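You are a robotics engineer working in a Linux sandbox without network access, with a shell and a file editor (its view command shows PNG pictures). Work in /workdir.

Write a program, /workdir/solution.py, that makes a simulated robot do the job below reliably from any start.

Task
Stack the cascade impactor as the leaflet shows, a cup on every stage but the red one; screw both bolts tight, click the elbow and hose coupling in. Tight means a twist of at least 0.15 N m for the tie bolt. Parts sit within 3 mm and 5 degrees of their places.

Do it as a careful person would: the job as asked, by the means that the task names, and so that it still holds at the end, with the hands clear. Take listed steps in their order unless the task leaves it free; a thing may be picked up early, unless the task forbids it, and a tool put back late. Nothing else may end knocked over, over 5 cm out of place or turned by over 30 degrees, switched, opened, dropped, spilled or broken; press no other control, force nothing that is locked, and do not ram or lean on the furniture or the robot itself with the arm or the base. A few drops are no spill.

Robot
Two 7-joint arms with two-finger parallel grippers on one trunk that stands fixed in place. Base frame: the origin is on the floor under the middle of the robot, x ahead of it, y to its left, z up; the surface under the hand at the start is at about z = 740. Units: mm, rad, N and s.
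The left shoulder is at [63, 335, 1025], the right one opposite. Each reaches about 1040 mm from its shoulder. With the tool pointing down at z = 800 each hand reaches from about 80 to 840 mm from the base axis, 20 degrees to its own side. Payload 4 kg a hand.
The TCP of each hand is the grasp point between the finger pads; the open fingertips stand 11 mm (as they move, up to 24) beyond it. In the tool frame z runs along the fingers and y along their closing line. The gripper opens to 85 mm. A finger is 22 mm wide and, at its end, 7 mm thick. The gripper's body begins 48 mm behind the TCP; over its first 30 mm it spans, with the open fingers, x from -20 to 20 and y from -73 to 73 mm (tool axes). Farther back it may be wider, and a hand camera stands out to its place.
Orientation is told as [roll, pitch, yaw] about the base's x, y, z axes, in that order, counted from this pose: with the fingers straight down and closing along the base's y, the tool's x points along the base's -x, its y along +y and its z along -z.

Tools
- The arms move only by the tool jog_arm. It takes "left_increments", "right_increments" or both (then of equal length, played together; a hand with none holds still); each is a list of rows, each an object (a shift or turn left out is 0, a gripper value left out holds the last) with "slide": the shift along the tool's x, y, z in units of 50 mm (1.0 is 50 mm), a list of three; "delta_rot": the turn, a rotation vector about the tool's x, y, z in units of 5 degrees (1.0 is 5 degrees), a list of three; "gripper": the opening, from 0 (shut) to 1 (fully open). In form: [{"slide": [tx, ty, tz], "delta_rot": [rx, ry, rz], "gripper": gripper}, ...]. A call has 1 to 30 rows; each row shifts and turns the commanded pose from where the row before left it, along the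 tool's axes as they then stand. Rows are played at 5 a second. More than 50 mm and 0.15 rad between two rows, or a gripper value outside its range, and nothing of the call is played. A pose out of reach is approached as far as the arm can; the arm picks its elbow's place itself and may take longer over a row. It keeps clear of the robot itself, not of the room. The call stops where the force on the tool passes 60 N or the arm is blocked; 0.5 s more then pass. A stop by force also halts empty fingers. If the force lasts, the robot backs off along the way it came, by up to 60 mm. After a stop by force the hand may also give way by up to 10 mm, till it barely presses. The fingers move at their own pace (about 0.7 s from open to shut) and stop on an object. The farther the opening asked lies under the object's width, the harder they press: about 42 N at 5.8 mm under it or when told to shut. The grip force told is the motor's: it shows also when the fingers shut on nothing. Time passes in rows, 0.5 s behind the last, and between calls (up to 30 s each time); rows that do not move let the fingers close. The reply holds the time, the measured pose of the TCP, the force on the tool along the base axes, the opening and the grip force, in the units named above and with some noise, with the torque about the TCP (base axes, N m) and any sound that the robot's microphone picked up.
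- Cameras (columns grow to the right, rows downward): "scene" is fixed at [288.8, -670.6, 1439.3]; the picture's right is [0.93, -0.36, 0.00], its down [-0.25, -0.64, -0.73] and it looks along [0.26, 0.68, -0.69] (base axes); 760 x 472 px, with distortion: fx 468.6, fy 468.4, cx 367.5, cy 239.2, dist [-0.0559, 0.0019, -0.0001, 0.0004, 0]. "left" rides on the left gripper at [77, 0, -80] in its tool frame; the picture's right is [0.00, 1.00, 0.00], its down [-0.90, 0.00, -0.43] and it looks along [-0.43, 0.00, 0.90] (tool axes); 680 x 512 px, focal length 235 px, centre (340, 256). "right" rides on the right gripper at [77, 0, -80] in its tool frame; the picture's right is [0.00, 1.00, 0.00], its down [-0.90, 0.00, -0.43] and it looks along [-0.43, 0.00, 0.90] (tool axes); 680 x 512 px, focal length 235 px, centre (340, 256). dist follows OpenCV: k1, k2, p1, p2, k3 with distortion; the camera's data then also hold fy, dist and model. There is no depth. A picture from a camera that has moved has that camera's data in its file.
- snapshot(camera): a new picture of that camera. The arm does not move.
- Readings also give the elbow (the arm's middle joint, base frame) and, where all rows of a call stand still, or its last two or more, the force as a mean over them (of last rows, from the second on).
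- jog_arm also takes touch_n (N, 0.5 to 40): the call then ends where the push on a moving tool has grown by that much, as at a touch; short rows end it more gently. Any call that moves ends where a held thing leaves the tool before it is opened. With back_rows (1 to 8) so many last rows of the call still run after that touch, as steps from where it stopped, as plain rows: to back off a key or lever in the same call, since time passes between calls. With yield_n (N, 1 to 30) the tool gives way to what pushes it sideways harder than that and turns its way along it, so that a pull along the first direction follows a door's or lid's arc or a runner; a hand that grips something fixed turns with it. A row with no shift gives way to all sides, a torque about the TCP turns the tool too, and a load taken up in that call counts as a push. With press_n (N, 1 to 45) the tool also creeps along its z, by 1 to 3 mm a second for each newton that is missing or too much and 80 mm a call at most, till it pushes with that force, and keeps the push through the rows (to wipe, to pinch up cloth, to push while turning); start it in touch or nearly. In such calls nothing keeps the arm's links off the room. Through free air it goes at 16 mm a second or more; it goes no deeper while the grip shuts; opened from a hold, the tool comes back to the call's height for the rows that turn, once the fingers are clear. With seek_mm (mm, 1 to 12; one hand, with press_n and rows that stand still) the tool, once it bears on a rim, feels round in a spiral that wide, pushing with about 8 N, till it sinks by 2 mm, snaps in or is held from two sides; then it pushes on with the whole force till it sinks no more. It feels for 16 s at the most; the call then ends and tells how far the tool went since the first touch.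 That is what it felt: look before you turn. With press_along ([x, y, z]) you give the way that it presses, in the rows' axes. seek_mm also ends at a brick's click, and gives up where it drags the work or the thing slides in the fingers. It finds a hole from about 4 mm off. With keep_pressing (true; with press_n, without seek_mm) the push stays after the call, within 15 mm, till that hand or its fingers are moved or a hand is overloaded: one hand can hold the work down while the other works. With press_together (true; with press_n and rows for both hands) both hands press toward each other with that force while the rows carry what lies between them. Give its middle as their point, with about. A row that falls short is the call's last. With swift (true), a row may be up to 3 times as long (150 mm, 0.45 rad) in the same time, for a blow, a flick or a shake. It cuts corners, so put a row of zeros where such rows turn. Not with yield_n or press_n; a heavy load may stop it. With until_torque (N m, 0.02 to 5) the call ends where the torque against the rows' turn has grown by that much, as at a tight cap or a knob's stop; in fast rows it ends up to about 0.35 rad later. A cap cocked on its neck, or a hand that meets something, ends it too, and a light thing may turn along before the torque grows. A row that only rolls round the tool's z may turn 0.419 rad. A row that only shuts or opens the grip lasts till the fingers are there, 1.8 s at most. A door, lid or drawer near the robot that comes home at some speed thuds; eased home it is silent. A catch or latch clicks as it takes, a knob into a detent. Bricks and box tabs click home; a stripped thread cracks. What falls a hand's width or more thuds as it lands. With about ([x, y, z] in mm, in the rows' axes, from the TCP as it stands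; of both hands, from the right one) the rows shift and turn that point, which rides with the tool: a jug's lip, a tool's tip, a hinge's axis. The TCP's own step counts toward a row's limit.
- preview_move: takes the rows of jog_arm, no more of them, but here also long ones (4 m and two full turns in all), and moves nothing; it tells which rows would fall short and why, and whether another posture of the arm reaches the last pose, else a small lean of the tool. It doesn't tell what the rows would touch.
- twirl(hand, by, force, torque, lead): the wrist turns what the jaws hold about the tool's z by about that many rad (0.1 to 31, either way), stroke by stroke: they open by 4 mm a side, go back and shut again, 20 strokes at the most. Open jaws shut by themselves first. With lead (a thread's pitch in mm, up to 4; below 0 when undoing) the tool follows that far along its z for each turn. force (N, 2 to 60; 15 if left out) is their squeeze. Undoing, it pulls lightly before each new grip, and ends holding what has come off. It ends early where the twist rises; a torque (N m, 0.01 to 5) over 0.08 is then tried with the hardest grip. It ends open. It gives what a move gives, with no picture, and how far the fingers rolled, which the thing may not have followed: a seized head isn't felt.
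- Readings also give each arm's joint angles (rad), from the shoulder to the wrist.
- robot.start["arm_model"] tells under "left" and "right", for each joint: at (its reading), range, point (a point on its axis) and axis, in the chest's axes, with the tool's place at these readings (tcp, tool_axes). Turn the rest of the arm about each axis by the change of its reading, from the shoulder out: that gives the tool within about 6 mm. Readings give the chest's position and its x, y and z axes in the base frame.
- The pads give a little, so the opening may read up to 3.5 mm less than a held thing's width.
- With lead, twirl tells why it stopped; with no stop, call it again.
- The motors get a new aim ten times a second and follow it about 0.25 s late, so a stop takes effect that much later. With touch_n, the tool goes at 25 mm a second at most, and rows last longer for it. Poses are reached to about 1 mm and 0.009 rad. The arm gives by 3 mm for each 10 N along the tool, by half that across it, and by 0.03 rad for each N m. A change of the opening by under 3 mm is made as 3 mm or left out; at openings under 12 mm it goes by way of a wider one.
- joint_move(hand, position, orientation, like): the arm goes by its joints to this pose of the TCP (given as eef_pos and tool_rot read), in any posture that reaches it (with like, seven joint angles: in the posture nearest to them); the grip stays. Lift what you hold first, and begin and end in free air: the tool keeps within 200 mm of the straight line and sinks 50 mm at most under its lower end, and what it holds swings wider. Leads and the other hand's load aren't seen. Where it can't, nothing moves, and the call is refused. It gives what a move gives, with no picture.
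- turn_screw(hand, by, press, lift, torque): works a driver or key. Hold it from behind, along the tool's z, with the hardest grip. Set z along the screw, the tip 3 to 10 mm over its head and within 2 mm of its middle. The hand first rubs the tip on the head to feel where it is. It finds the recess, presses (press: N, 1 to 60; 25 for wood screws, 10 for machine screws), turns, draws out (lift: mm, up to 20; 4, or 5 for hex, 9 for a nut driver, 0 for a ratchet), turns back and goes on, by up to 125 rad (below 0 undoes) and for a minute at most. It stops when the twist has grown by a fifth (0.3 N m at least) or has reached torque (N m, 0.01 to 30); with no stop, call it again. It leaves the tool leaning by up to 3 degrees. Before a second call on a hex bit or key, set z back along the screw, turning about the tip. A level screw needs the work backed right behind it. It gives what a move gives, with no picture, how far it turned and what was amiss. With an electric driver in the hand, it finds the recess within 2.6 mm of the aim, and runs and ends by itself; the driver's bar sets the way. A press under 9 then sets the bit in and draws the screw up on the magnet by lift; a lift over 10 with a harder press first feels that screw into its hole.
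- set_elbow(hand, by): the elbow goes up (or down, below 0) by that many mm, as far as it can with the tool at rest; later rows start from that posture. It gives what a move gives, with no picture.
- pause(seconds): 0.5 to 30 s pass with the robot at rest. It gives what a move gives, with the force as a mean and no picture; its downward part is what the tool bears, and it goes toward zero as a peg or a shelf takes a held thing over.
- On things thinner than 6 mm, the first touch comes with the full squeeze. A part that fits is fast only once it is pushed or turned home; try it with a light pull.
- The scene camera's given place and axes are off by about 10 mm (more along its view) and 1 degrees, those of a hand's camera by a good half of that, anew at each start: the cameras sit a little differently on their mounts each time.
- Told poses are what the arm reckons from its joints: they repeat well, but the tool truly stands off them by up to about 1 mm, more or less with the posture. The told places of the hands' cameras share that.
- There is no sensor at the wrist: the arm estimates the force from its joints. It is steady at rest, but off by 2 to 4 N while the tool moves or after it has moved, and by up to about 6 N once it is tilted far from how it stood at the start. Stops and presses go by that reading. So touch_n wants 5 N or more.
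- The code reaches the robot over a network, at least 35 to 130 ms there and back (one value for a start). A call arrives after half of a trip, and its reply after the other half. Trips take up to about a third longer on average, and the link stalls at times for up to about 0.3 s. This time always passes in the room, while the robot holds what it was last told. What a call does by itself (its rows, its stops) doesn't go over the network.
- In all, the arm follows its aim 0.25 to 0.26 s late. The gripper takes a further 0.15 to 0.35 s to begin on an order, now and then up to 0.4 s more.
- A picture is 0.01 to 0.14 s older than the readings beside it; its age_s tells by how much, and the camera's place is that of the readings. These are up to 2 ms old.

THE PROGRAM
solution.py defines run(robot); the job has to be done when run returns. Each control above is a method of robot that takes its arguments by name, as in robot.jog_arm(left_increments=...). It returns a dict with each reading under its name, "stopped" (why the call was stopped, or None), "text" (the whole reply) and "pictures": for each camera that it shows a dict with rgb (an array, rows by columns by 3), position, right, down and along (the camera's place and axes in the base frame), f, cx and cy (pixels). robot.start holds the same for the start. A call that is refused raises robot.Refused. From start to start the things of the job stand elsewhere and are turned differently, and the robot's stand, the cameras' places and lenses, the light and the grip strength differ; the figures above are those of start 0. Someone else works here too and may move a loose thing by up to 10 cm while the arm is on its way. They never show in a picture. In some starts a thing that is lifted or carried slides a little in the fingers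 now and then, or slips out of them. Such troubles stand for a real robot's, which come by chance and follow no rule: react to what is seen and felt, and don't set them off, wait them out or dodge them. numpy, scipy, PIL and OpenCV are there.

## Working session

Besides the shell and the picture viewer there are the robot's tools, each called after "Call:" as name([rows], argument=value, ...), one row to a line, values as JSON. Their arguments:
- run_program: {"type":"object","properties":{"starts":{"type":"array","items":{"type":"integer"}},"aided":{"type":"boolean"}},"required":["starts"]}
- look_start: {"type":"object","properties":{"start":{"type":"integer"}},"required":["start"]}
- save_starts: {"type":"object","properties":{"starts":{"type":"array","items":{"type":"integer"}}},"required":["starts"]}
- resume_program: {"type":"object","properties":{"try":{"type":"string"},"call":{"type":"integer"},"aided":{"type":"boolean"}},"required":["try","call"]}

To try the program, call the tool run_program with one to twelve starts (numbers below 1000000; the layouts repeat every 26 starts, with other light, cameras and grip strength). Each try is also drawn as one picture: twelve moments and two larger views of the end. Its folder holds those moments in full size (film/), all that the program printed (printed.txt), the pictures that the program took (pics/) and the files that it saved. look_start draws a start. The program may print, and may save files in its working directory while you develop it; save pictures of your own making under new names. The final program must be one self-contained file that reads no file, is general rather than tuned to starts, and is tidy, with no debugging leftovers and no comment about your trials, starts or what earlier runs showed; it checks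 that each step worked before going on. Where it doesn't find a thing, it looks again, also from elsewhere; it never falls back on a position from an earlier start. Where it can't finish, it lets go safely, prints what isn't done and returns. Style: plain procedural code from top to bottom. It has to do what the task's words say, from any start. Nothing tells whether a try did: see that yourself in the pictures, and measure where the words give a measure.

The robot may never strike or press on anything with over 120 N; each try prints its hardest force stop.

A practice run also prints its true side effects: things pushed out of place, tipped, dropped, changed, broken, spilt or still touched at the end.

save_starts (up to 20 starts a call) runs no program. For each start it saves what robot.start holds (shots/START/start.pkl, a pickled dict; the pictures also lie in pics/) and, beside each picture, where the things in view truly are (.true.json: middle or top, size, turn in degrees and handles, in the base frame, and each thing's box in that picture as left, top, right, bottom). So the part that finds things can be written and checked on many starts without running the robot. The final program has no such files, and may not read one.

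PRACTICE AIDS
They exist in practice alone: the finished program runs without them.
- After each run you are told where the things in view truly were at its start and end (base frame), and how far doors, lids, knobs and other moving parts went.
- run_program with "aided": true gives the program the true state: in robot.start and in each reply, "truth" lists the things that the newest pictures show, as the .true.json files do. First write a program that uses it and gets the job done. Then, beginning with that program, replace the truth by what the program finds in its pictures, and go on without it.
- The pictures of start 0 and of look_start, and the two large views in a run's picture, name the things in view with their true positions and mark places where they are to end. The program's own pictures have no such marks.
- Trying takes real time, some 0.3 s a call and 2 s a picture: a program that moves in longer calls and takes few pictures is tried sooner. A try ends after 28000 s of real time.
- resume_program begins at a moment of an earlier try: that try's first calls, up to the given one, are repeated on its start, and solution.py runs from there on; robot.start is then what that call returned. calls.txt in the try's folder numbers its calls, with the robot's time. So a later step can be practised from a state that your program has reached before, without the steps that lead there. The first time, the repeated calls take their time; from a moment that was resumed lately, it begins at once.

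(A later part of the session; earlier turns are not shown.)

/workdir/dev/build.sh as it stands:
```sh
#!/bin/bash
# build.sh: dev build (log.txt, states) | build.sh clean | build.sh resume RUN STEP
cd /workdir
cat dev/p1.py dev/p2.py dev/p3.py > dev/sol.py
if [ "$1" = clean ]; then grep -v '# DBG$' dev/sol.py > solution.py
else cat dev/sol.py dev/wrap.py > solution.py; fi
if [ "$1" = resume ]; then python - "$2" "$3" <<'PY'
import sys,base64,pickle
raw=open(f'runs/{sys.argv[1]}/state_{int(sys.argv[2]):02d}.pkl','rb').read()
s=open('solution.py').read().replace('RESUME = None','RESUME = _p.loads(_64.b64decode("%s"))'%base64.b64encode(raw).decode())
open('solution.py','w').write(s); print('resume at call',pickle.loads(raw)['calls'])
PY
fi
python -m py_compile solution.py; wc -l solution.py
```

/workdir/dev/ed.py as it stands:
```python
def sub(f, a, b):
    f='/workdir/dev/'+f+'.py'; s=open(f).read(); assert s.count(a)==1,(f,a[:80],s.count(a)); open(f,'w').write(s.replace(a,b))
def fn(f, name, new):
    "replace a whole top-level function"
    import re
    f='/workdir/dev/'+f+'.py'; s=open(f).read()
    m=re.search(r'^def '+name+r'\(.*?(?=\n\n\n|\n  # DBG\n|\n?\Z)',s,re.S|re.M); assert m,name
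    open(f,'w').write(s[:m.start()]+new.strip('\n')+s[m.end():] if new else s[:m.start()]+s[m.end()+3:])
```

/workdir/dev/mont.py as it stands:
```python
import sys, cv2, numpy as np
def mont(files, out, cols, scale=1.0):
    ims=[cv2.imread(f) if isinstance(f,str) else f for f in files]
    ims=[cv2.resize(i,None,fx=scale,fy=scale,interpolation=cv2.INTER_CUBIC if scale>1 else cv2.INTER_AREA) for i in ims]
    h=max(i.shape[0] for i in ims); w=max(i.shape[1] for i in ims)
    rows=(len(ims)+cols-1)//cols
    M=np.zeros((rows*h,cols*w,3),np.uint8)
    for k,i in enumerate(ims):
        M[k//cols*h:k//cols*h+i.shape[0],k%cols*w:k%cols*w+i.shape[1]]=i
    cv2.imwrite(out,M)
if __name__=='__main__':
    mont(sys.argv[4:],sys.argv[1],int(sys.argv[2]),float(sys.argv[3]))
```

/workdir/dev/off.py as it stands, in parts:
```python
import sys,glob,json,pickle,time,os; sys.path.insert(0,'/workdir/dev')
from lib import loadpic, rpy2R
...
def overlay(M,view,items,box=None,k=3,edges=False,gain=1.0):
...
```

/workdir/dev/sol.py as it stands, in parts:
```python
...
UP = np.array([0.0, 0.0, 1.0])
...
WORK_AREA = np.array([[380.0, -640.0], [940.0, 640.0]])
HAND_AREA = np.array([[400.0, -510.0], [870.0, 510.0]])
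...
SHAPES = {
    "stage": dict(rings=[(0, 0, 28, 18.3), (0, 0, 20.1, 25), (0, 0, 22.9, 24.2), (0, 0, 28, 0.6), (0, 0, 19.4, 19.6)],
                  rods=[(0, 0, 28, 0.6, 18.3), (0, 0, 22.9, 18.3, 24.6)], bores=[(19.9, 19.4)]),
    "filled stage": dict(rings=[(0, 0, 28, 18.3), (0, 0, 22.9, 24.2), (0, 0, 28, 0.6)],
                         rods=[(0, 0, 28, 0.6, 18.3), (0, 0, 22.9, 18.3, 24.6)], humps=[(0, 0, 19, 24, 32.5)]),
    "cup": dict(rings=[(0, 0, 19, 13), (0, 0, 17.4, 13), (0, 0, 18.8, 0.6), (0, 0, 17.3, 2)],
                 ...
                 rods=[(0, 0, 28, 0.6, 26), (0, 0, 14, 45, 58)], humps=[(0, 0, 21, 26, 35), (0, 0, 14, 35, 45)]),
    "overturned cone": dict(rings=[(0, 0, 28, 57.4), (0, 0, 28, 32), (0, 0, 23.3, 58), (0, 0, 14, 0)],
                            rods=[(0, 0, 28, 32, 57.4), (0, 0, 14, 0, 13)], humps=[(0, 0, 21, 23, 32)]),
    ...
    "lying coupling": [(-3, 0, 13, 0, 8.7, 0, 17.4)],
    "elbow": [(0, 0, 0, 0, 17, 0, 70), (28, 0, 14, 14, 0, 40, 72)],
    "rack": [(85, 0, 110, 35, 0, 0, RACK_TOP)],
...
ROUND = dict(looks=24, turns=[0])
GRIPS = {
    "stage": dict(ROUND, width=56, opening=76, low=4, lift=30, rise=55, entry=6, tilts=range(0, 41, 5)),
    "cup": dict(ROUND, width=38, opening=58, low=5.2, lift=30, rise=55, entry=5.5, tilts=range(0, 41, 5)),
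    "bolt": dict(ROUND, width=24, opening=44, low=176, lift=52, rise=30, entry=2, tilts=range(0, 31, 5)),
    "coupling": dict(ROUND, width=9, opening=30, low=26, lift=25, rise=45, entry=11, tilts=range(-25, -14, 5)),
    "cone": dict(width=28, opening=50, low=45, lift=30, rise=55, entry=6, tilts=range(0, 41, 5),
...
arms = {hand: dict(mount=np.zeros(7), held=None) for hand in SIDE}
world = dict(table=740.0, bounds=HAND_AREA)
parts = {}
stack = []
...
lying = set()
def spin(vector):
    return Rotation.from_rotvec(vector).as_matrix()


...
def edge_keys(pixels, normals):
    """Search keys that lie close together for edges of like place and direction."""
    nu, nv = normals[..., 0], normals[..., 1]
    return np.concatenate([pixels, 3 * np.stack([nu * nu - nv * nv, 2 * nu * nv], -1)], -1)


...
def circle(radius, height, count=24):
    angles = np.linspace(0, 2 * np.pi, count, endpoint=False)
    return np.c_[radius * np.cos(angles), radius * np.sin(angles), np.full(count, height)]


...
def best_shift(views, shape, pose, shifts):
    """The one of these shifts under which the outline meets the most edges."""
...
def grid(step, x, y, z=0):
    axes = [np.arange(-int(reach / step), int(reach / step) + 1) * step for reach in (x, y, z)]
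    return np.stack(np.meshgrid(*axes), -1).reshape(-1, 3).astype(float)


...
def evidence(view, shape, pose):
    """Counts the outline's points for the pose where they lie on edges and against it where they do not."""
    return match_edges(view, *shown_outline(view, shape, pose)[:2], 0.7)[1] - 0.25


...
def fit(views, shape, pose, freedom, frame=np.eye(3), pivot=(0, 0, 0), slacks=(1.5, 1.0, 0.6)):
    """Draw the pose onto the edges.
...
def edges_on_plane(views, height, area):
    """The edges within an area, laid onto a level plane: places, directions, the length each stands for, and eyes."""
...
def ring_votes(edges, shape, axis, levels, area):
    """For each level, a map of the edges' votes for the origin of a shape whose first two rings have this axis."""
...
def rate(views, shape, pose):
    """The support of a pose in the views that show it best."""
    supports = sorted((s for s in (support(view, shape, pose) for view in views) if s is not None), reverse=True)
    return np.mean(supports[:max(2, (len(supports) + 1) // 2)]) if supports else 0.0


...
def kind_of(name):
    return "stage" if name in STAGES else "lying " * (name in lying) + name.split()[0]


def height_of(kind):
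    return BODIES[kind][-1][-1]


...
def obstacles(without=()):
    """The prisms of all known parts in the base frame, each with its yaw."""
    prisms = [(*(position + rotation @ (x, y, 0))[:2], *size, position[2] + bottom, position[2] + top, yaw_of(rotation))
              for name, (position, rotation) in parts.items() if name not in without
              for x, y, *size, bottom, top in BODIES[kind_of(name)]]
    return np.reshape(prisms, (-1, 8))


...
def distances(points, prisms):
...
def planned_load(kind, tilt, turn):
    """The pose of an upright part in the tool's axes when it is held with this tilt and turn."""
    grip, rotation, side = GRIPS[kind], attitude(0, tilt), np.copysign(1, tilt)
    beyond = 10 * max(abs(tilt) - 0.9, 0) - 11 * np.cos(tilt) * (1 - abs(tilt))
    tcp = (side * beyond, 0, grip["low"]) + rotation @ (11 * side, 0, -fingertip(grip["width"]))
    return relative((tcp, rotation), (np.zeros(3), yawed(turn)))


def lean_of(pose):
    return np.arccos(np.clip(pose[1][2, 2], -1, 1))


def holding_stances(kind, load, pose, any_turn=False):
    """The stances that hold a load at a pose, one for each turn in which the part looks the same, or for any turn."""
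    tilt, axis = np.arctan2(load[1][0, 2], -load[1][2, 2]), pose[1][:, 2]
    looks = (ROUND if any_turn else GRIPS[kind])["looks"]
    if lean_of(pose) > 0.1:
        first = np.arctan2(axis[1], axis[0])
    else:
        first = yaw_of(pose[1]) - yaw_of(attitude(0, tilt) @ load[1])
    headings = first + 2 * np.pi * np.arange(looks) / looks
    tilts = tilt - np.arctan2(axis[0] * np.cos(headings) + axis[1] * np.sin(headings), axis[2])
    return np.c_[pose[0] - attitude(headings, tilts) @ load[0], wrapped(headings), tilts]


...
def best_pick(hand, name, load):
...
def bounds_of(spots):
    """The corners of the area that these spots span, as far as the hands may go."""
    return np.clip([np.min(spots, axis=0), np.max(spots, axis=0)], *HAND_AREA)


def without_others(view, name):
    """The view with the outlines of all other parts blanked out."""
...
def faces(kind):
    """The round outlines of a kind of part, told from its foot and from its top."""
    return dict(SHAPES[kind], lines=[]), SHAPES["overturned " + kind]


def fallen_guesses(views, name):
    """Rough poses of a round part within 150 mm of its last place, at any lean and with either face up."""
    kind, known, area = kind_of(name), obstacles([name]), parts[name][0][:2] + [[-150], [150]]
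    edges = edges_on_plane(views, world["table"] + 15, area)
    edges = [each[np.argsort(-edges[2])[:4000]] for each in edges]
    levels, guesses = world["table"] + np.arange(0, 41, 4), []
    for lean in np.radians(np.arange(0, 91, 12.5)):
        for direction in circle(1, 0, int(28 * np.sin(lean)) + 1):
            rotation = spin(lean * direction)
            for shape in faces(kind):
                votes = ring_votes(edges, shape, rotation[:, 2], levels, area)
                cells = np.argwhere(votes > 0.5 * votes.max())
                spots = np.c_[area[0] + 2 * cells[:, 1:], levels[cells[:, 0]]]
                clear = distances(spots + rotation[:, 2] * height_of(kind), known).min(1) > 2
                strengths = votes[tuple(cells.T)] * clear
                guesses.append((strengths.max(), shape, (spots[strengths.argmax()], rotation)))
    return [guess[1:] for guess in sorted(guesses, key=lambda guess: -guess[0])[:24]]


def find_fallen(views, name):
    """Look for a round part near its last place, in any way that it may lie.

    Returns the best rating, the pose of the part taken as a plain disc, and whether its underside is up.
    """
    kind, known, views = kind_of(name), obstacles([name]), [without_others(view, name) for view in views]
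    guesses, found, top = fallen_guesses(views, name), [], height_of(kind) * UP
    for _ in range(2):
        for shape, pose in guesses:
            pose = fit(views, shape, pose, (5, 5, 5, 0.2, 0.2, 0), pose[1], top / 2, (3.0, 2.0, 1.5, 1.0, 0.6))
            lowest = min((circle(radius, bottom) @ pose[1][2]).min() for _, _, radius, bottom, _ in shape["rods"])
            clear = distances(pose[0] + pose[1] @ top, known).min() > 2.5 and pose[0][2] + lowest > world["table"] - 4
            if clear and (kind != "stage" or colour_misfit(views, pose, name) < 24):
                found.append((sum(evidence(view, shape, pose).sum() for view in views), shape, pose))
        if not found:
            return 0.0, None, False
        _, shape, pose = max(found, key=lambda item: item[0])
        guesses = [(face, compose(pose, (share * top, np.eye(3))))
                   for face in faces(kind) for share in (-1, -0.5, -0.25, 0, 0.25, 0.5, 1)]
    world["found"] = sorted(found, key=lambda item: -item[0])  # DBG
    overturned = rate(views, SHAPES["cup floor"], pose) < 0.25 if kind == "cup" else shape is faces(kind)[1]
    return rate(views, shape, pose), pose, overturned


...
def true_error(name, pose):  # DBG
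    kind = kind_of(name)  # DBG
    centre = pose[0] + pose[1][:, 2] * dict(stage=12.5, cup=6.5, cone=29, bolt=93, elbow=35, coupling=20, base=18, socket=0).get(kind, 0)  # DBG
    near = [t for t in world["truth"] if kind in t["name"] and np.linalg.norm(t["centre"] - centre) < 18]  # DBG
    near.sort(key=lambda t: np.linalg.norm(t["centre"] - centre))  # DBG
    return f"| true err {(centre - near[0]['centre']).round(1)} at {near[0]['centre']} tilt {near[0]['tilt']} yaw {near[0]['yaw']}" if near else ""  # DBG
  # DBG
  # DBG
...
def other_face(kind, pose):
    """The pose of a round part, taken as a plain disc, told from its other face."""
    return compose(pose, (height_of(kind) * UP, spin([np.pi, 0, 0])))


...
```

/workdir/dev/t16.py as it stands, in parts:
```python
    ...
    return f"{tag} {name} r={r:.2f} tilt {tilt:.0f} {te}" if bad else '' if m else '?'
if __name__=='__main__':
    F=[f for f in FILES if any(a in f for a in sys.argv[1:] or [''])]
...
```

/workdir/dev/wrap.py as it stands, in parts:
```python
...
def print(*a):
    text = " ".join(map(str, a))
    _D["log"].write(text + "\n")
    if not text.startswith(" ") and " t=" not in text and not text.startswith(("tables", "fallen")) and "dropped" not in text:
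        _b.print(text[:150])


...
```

```bash
cd /workdir; for d in runs/044_*; do echo "## $d"; grep "DROP\|fallen\|stand up\|trying\|Stopped\|sight cone\|gap [0-9.]* q" $d/log.txt | grep -v dropped | sed 's/ q \[.*//' | cut -c1-150; done
```

```text
## runs/044_start216
    sight cone r=0.68 moved [-0.7 -0.6  0. ] yaw -0.1 | true err [-0.  -0.2 -0. ] at [783.0, 21.0, 769.0] tilt 0 yaw -22.0
    gap 27.5
 DROP cone at [ 570. -184.  790.]
fallen cone r=0.72 over False ('lean 0 at [ 589. -273.  740.]', '| true err [ 0.4 -0.6  0.4] at [588.0, -272.0, 769.0] tilt 0 yaw 23.0')
    sight cone r=0.76 moved [0.2 0.5 0. ] yaw -1.3 | true err [ 0.7 -0.2 -0. ] at [588.0, -272.0, 769.0] tilt 0 yaw 23.0
    gap 28.0
 DROP cone at [ 555. -126.  788.]
fallen cone r=0.27 over False ('lean 6 at [ 367. -177.  800.]', '')
cannot find: cone; trying again
fallen cone r=0.51 over True ('lean 101 at [ 359. -236.  774.]', '')
stand up cone False t=241.7 right cost 2.9 at [ 329. -236.  796.] [-0. -1.] tilt -80 room 2.4 [ 417. -237.  740.] 15
    gap 21.5
the fingers did not close on cone; trying again
fallen cone r=0.20 over False ('lean 26 at [ 329. -234.  816.]', '')
cannot find: cone; trying again
fallen cone r=0.17 over False ('lean 9 at [ 328. -238.  809.]', '')
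cannot find: cone; trying again
fallen cone r=0.19 over True ('lean 51 at [ 298. -130.  765.]', '')
cannot find: cone; trying again
fallen cone r=0.20 over False ('lean 26 at [ 330. -235.  817.]', '')
cannot find: cone; trying again
fallen cone r=0.20 over True ('lean 56 at [ 302. -122.  770.]', '')
cannot find: cone; trying again
fallen cone r=0.17 over False ('lean 19 at [ 327. -238.  807.]', '')
cannot find: cone; trying again
Stopped: cone could not be put in its place. Not done: cone, bolt 1, bolt 2, tighten bolt 1, tighten bolt 2, elbow, coupling.
## runs/044_start220
    sight cone r=0.73 moved [-0.2  0.5  0. ] yaw -0.2 | true err [0.2 0.4 0. ] at [791.0, 66.0, 769.0] tilt 0 yaw 82.0
    gap 27.5
 DROP cone at [530. 143. 802.]
fallen cone r=0.53 over True ('lean 66 at [417. 207. 753.]', '| true err [0.3 0.6 0.5] at [430.0, 184.0, 764.0] tilt 114 yaw 42.0')
stand up cone False t=105.0 left cost 461.5 at [399. 236. 756.] [121. -24.] tilt 90 room 4.8 [429. 133. 740.] 45
there is no room to stand cone up; trying again
fallen cone r=0.25 over False ('lean 16 at [330. 101. 808.]', '')
cannot find: cone; trying again
fallen cone r=0.21 over True ('lean 28 at [316.  87. 785.]', '')
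cannot find: cone; trying again
fallen cone r=0.25 over False ('lean 16 at [331. 100. 808.]', '')
cannot find: cone; trying again
fallen cone r=0.20 over True ('lean 9 at [335.  94. 773.]', '')
cannot find: cone; trying again
fallen cone r=0.24 over False ('lean 16 at [330. 100. 807.]', '')
cannot find: cone; trying again
fallen cone r=0.36 over True ('lean 91 at [353. 220. 777.]', '')
cannot find: cone; trying again
fallen cone r=0.25 over False ('lean 16 at [331. 100. 808.]', '')
cannot find: cone; trying again
fallen cone r=0.25 over False ('lean 16 at [331. 101. 809.]', '')
cannot find: cone; trying again
Stopped: cone could not be put in its place. Not done: cone, bolt 1, bolt 2, tighten bolt 1, tighten bolt 2, elbow, coupling.
## runs/044_start222
    sight cone r=0.71 moved [ 0.1 -0.1  0. ] yaw 0.0 | true err [-0.5 -0.9  0.2] at [669.0, 138.0, 769.0] tilt 0 yaw 158.0
    gap 27.6
 DROP cone at [653. 239. 787.]
fallen cone r=0.50 over True ('lean 66 at [752. 199. 753.]', '| true err [-0.6 -0.6  1. ] at [727.0, 191.0, 764.0] tilt 114 yaw -66.0')
stand up cone False t=118.8 left cost 6060.6 at [784. 209. 757.] [ 18. -24.] tilt 90 room 4.0 [728. 189. 740.] 45
there is no room to stand cone up; trying again
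fallen cone r=0.23 over True ('lean 64 at [746. 212. 761.]', '| true err [-4.3  8.6  9.5] at [727.0, 191.0, 764.0] tilt 114 yaw -66.0')
cannot find: cone; trying again
fallen cone r=0.33 over True ('lean 65 at [754. 202. 761.]', '| true err [1.4 3.2 9.2] at [727.0, 191.0, 764.0] tilt 114 yaw -66.0')
cannot find: cone; trying again
fallen cone r=0.23 over True ('lean 66 at [746. 213. 763.]', '| true err [-3.9  9.3 10.5] at [727.0, 191.0, 764.0] tilt 114 yaw -66.0')
cannot find: cone; trying again
fallen cone r=0.17 over False ('lean 78 at [791. 160. 767.]', '')
cannot find: cone; trying again
fallen cone r=0.28 over True ('lean 67 at [756. 203. 769.]', '| true err [ 3.7  4.4 16.8] at [727.0, 191.0, 764.0] tilt 114 yaw -66.0')
cannot find: cone; trying again
fallen cone r=0.23 over False ('lean 77 at [796. 172. 765.]', '')
cannot find: cone; trying again
fallen cone r=0.29 over True ('lean 67 at [757. 202. 770.]', '| true err [ 3.8  4.2 17. ] at [727.0, 191.0, 764.0] tilt 114 yaw -66.0')
cannot find: cone; trying again
fallen cone r=0.34 over True ('lean 66 at [753. 202. 761.]', '| true err [1.2 3.  9. ] at [727.0, 191.0, 764.0] tilt 114 yaw -66.0')
cannot find: cone; trying again
Stopped: cone could not be put in its place. Not done: cone, bolt 1, bolt 2, tighten bolt 1, tighten bolt 2, elbow, coupling.
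## runs/044_start223
    sight cone r=0.73 moved [-0.6 -0.2  0. ] yaw 0.3 | true err [-0.  -0.1 -0.3] at [679.0, 335.0, 769.0] tilt 0 yaw -90.0
    gap 27.7
 DROP cone at [662. 212. 774.]
fallen cone r=0.21 over False ('lean 47 at [633. 196. 777.]', '')
fallen cone r=0.64 over False ('lean 0 at [711. 308. 740.]', '| true err [ 0.4 -0.2 -0.4] at [711.0, 308.0, 769.0] tilt 0 yaw 0.0')
    sight cone r=0.72 moved [0.5 0.1 0. ] yaw -0.3 | true err [ 0.9 -0.1 -0.3] at [711.0, 308.0, 769.0] tilt 0 yaw 0.0
    gap 27.7
 DROP cone at [629. 274. 799.]
fallen cone r=0.18 over False ('lean 26 at [664. 204. 772.]', '')
fallen cone r=0.60 over False ('lean 0 at [721. 317. 739.]', '| true err [ 0.1 -0.7 -0.6] at [721.0, 318.0, 769.0] tilt 0 yaw 7.0')
    sight cone r=0.68 moved [0.4 0.4 0. ] yaw 1.2 | true err [ 0.6 -0.3 -0.3] at [721.0, 318.0, 769.0] tilt 0 yaw 7.0
    gap 27.7
Stopped: 'test over'. Not done: cone, bolt 1, bolt 2, tighten bolt 1, tighten bolt 2, elbow, coupling.
## runs/044_start225
    sight cone r=0.71 moved [0.2 0.1 0. ] yaw -0.1 | true err [0.  0.1 0. ] at [708.0, 112.0, 769.0] tilt 0 yaw 92.0
    gap 28.1
 DROP cone at [ 577. -203.  807.]
fallen cone r=0.15 over True ('lean 31 at [ 506. -115.  747.]', '')
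cannot find: cone; trying again
fallen cone r=0.15 over False ('lean 38 at [ 497. -119.  756.]', '')
cannot find: cone; trying again
fallen cone r=0.15 over True ('lean 30 at [ 502. -119.  753.]', '')
cannot find: cone; trying again
fallen cone r=0.15 over True ('lean 43 at [ 508. -109.  751.]', '')
cannot find: cone; trying again
fallen cone r=0.38 over False ('lean 92 at [ 404. -145.  778.]', '')
stand up cone False t=462.6 right cost 3.8 at [ 472. -145.  789.] [ -0. -37.] tilt 55 room 4.8 [ 417. -197.  740.] 90
    gap 20.7
the fingers did not close on cone; trying again
fallen cone r=0.46 over True ('lean 91 at [296. -30. 779.]', '')
stand up cone False t=499.1 right cost 0.7 at [296.   7. 794.] [ 91. -19.] tilt 70 room 5.3 [415. -77. 740.] -30
    gap 20.7
the fingers did not close on cone; trying again
fallen cone r=0.18 over True ('lean 33 at [307. -76. 762.]', '')
cannot find: cone; trying again
fallen cone r=0.20 over True ('lean 28 at [312. -75. 761.]', '')
cannot find: cone; trying again
fallen cone r=0.19 over True ('lean 24 at [312. -92. 760.]', '')
cannot find: cone; trying again
Stopped: cone could not be put in its place. Not done: cone, bolt 1, bolt 2, tighten bolt 1, tighten bolt 2, elbow, coupling.
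## runs/044_start227
    sight cone r=0.63 moved [-0.   0.1  0. ] yaw 0.0 | true err [ 0.6 -0.4 -0.1] at [718.0, 132.0, 769.0] tilt 0 yaw -26.0
    gap 27.9
 DROP cone at [534.  20. 786.]
fallen cone r=0.60 over False ('lean 2 at [501. -44. 741.]', '| true err [-0.1 -0.   0.2] at [502.0, -43.0, 770.0] tilt 2 yaw 46.0')
    sight cone r=0.50 moved [-0.2  0.9  0. ] yaw 0.2 | true err [-0.8 -0.1 -1.1] at [502.0, -43.0, 770.0] tilt 2 yaw 46.0
    gap 27.9
 DROP cone at [ 664. -295.  795.]
fallen cone r=0.20 over True ('lean 20 at [ 611. -218.  745.]', '')
cannot find: cone; trying again
fallen cone r=0.23 over True ('lean 23 at [ 608. -219.  742.]', '')
cannot find: cone; trying again
fallen cone r=0.25 over True ('lean 19 at [ 611. -219.  741.]', '')
cannot find: cone; trying again
fallen cone r=0.22 over True ('lean 21 at [ 609. -219.  741.]', '')
cannot find: cone; trying again
fallen cone r=0.19 over True ('lean 24 at [ 612. -206.  745.]', '')
cannot find: cone; trying again
fallen cone r=0.23 over True ('lean 20 at [ 610. -220.  741.]', '')
cannot find: cone; trying again
fallen cone r=0.24 over True ('lean 19 at [ 611. -219.  741.]', '')
cannot find: cone; trying again
fallen cone r=0.23 over True ('lean 17 at [ 613. -220.  740.]', '')
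cannot find: cone; trying again
Stopped: cone could not be put in its place. Not done: cone, bolt 1, bolt 2, tighten bolt 1, tighten bolt 2, elbow, coupling.
## runs/044_start229
    sight cone r=0.70 moved [-0.1 -0.1  0. ] yaw -0.4 | true err [ 0.  -0.4 -0.2] at [740.0, 173.0, 769.0] tilt 0 yaw 93.0
    gap 28.1
 DROP cone at [735. 119. 788.]
fallen cone r=0.67 over False ('lean 22 at [750.  55. 750.]', '| true err [ 0.1  0.  -0.4] at [758.0, 62.0, 777.0] tilt 22 yaw -141.0')
stand up cone False t=121.2 left cost 445.0 at [764.  67. 818.] [41. 13.] tilt 35 room 2.6 [815. 111. 740.] 15
there is no room to stand cone up; trying again
fallen cone r=0.68 over False ('lean 22 at [750.  55. 750.]', '| true err [-0.1  0.  -0.3] at [758.0, 62.0, 777.0] tilt 22 yaw -141.0')
stand up cone False t=145.7 left cost 439.5 at [764.  67. 819.] [41. 13.] tilt 35 room 2.6 [815. 111. 740.] 15
there is no room to stand cone up; trying again
fallen cone r=0.69 over False ('lean 22 at [750.  55. 750.]', '| true err [-0.  -0.  -0.3] at [758.0, 62.0, 777.0] tilt 22 yaw -141.0')
stand up cone False t=169.3 left cost 441.5 at [764.  67. 819.] [41. 13.] tilt 35 room 2.6 [815. 111. 740.] 15
there is no room to stand cone up; trying again
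fallen cone r=0.67 over False ('lean 22 at [750.  55. 749.]', '| true err [ 0.1 -0.  -0.7] at [758.0, 62.0, 777.0] tilt 22 yaw -141.0')
stand up cone False t=192.2 left cost 442.9 at [764.  67. 818.] [41. 13.] tilt 35 room 2.6 [815. 111. 740.] 15
there is no room to stand cone up; trying again
fallen cone r=0.67 over False ('lean 22 at [750.  55. 750.]', '| true err [-0.1 -0.  -0.4] at [758.0, 62.0, 777.0] tilt 22 yaw -141.0')
stand up cone False t=216.2 left cost 443.0 at [764.  67. 818.] [41. 13.] tilt 35 room 2.6 [815. 111. 740.] 15
there is no room to stand cone up; trying again
fallen cone r=0.69 over False ('lean 22 at [750.  55. 750.]', '| true err [ 0.   0.  -0.3] at [758.0, 62.0, 777.0] tilt 22 yaw -141.0')
stand up cone False t=238.3 left cost 442.1 at [764.  67. 819.] [41. 13.] tilt 35 room 2.6 [815. 111. 740.] 15
there is no room to stand cone up; trying again
fallen cone r=0.68 over False ('lean 22 at [750.  55. 750.]', '| true err [ 0.1  0.1 -0.5] at [758.0, 62.0, 777.0] tilt 22 yaw -141.0')
stand up cone False t=260.7 left cost 442.2 at [763.  67. 818.] [41. 18.] tilt 40 room 3.2 [815. 111. 740.] -60
there is no room to stand cone up; trying again
fallen cone r=0.67 over False ('lean 22 at [750.  55. 750.]', '| true err [ 0.2  0.1 -0.5] at [758.0, 62.0, 777.0] tilt 22 yaw -141.0')
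stand up cone False t=283.3 left cost 443.8 at [764.  67. 818.] [41. 13.] tilt 35 room 2.6 [815. 111. 740.] 15
there is no room to stand cone up; trying again
fallen cone r=0.69 over False ('lean 22 at [750.  55. 750.]', '| true err [ 0.1  0.  -0.6] at [758.0, 62.0, 777.0] tilt 22 yaw -141.0')
stand up cone False t=307.1 left cost 441.7 at [763.  66. 818.] [41. 18.] tilt 40 room 3.2 [815. 111. 740.] -60
there is no room to stand cone up; trying again
Stopped: cone could not be put in its place. Not done: cone, bolt 1, bolt 2, tighten bolt 1, tighten bolt 2, elbow, coupling.
## runs/044_start231
    sight cone r=0.57 moved [-0.2  0.4  0. ] yaw -0.1 | true err [ 0.4  0.4 -0.5] at [760.0, 242.0, 769.0] tilt 0 yaw 114.0
    gap 28.1
 DROP cone at [638. 210. 804.]
fallen cone r=0.62 over False ('lean 0 at [728. 214. 740.]', '| true err [-0.  -0.3 -0.1] at [728.0, 214.0, 769.0] tilt 0 yaw 122.0')
    sight cone r=0.54 moved [-0.1  0.3  0. ] yaw -1.5 | true err [-0.1  0.1 -0.5] at [728.0, 214.0, 769.0] tilt 0 yaw 122.0
    gap 28.1
 DROP cone at [563. 256. 790.]
fallen cone r=0.68 over False ('lean 0 at [614. 207. 740.]', '| true err [ 0.2  0.1 -0.2] at [614.0, 207.0, 769.0] tilt 0 yaw 78.0')
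    sight cone r=0.53 moved [0.2 0.2 0. ] yaw -0.1 | true err [ 0.4  0.2 -0.5] at [614.0, 207.0, 769.0] tilt 0 yaw 78.0
    gap 27.5
Stopped: 'test over'. Not done: cone, bolt 1, bolt 2, tighten bolt 1, tighten bolt 2, elbow, coupling.
```

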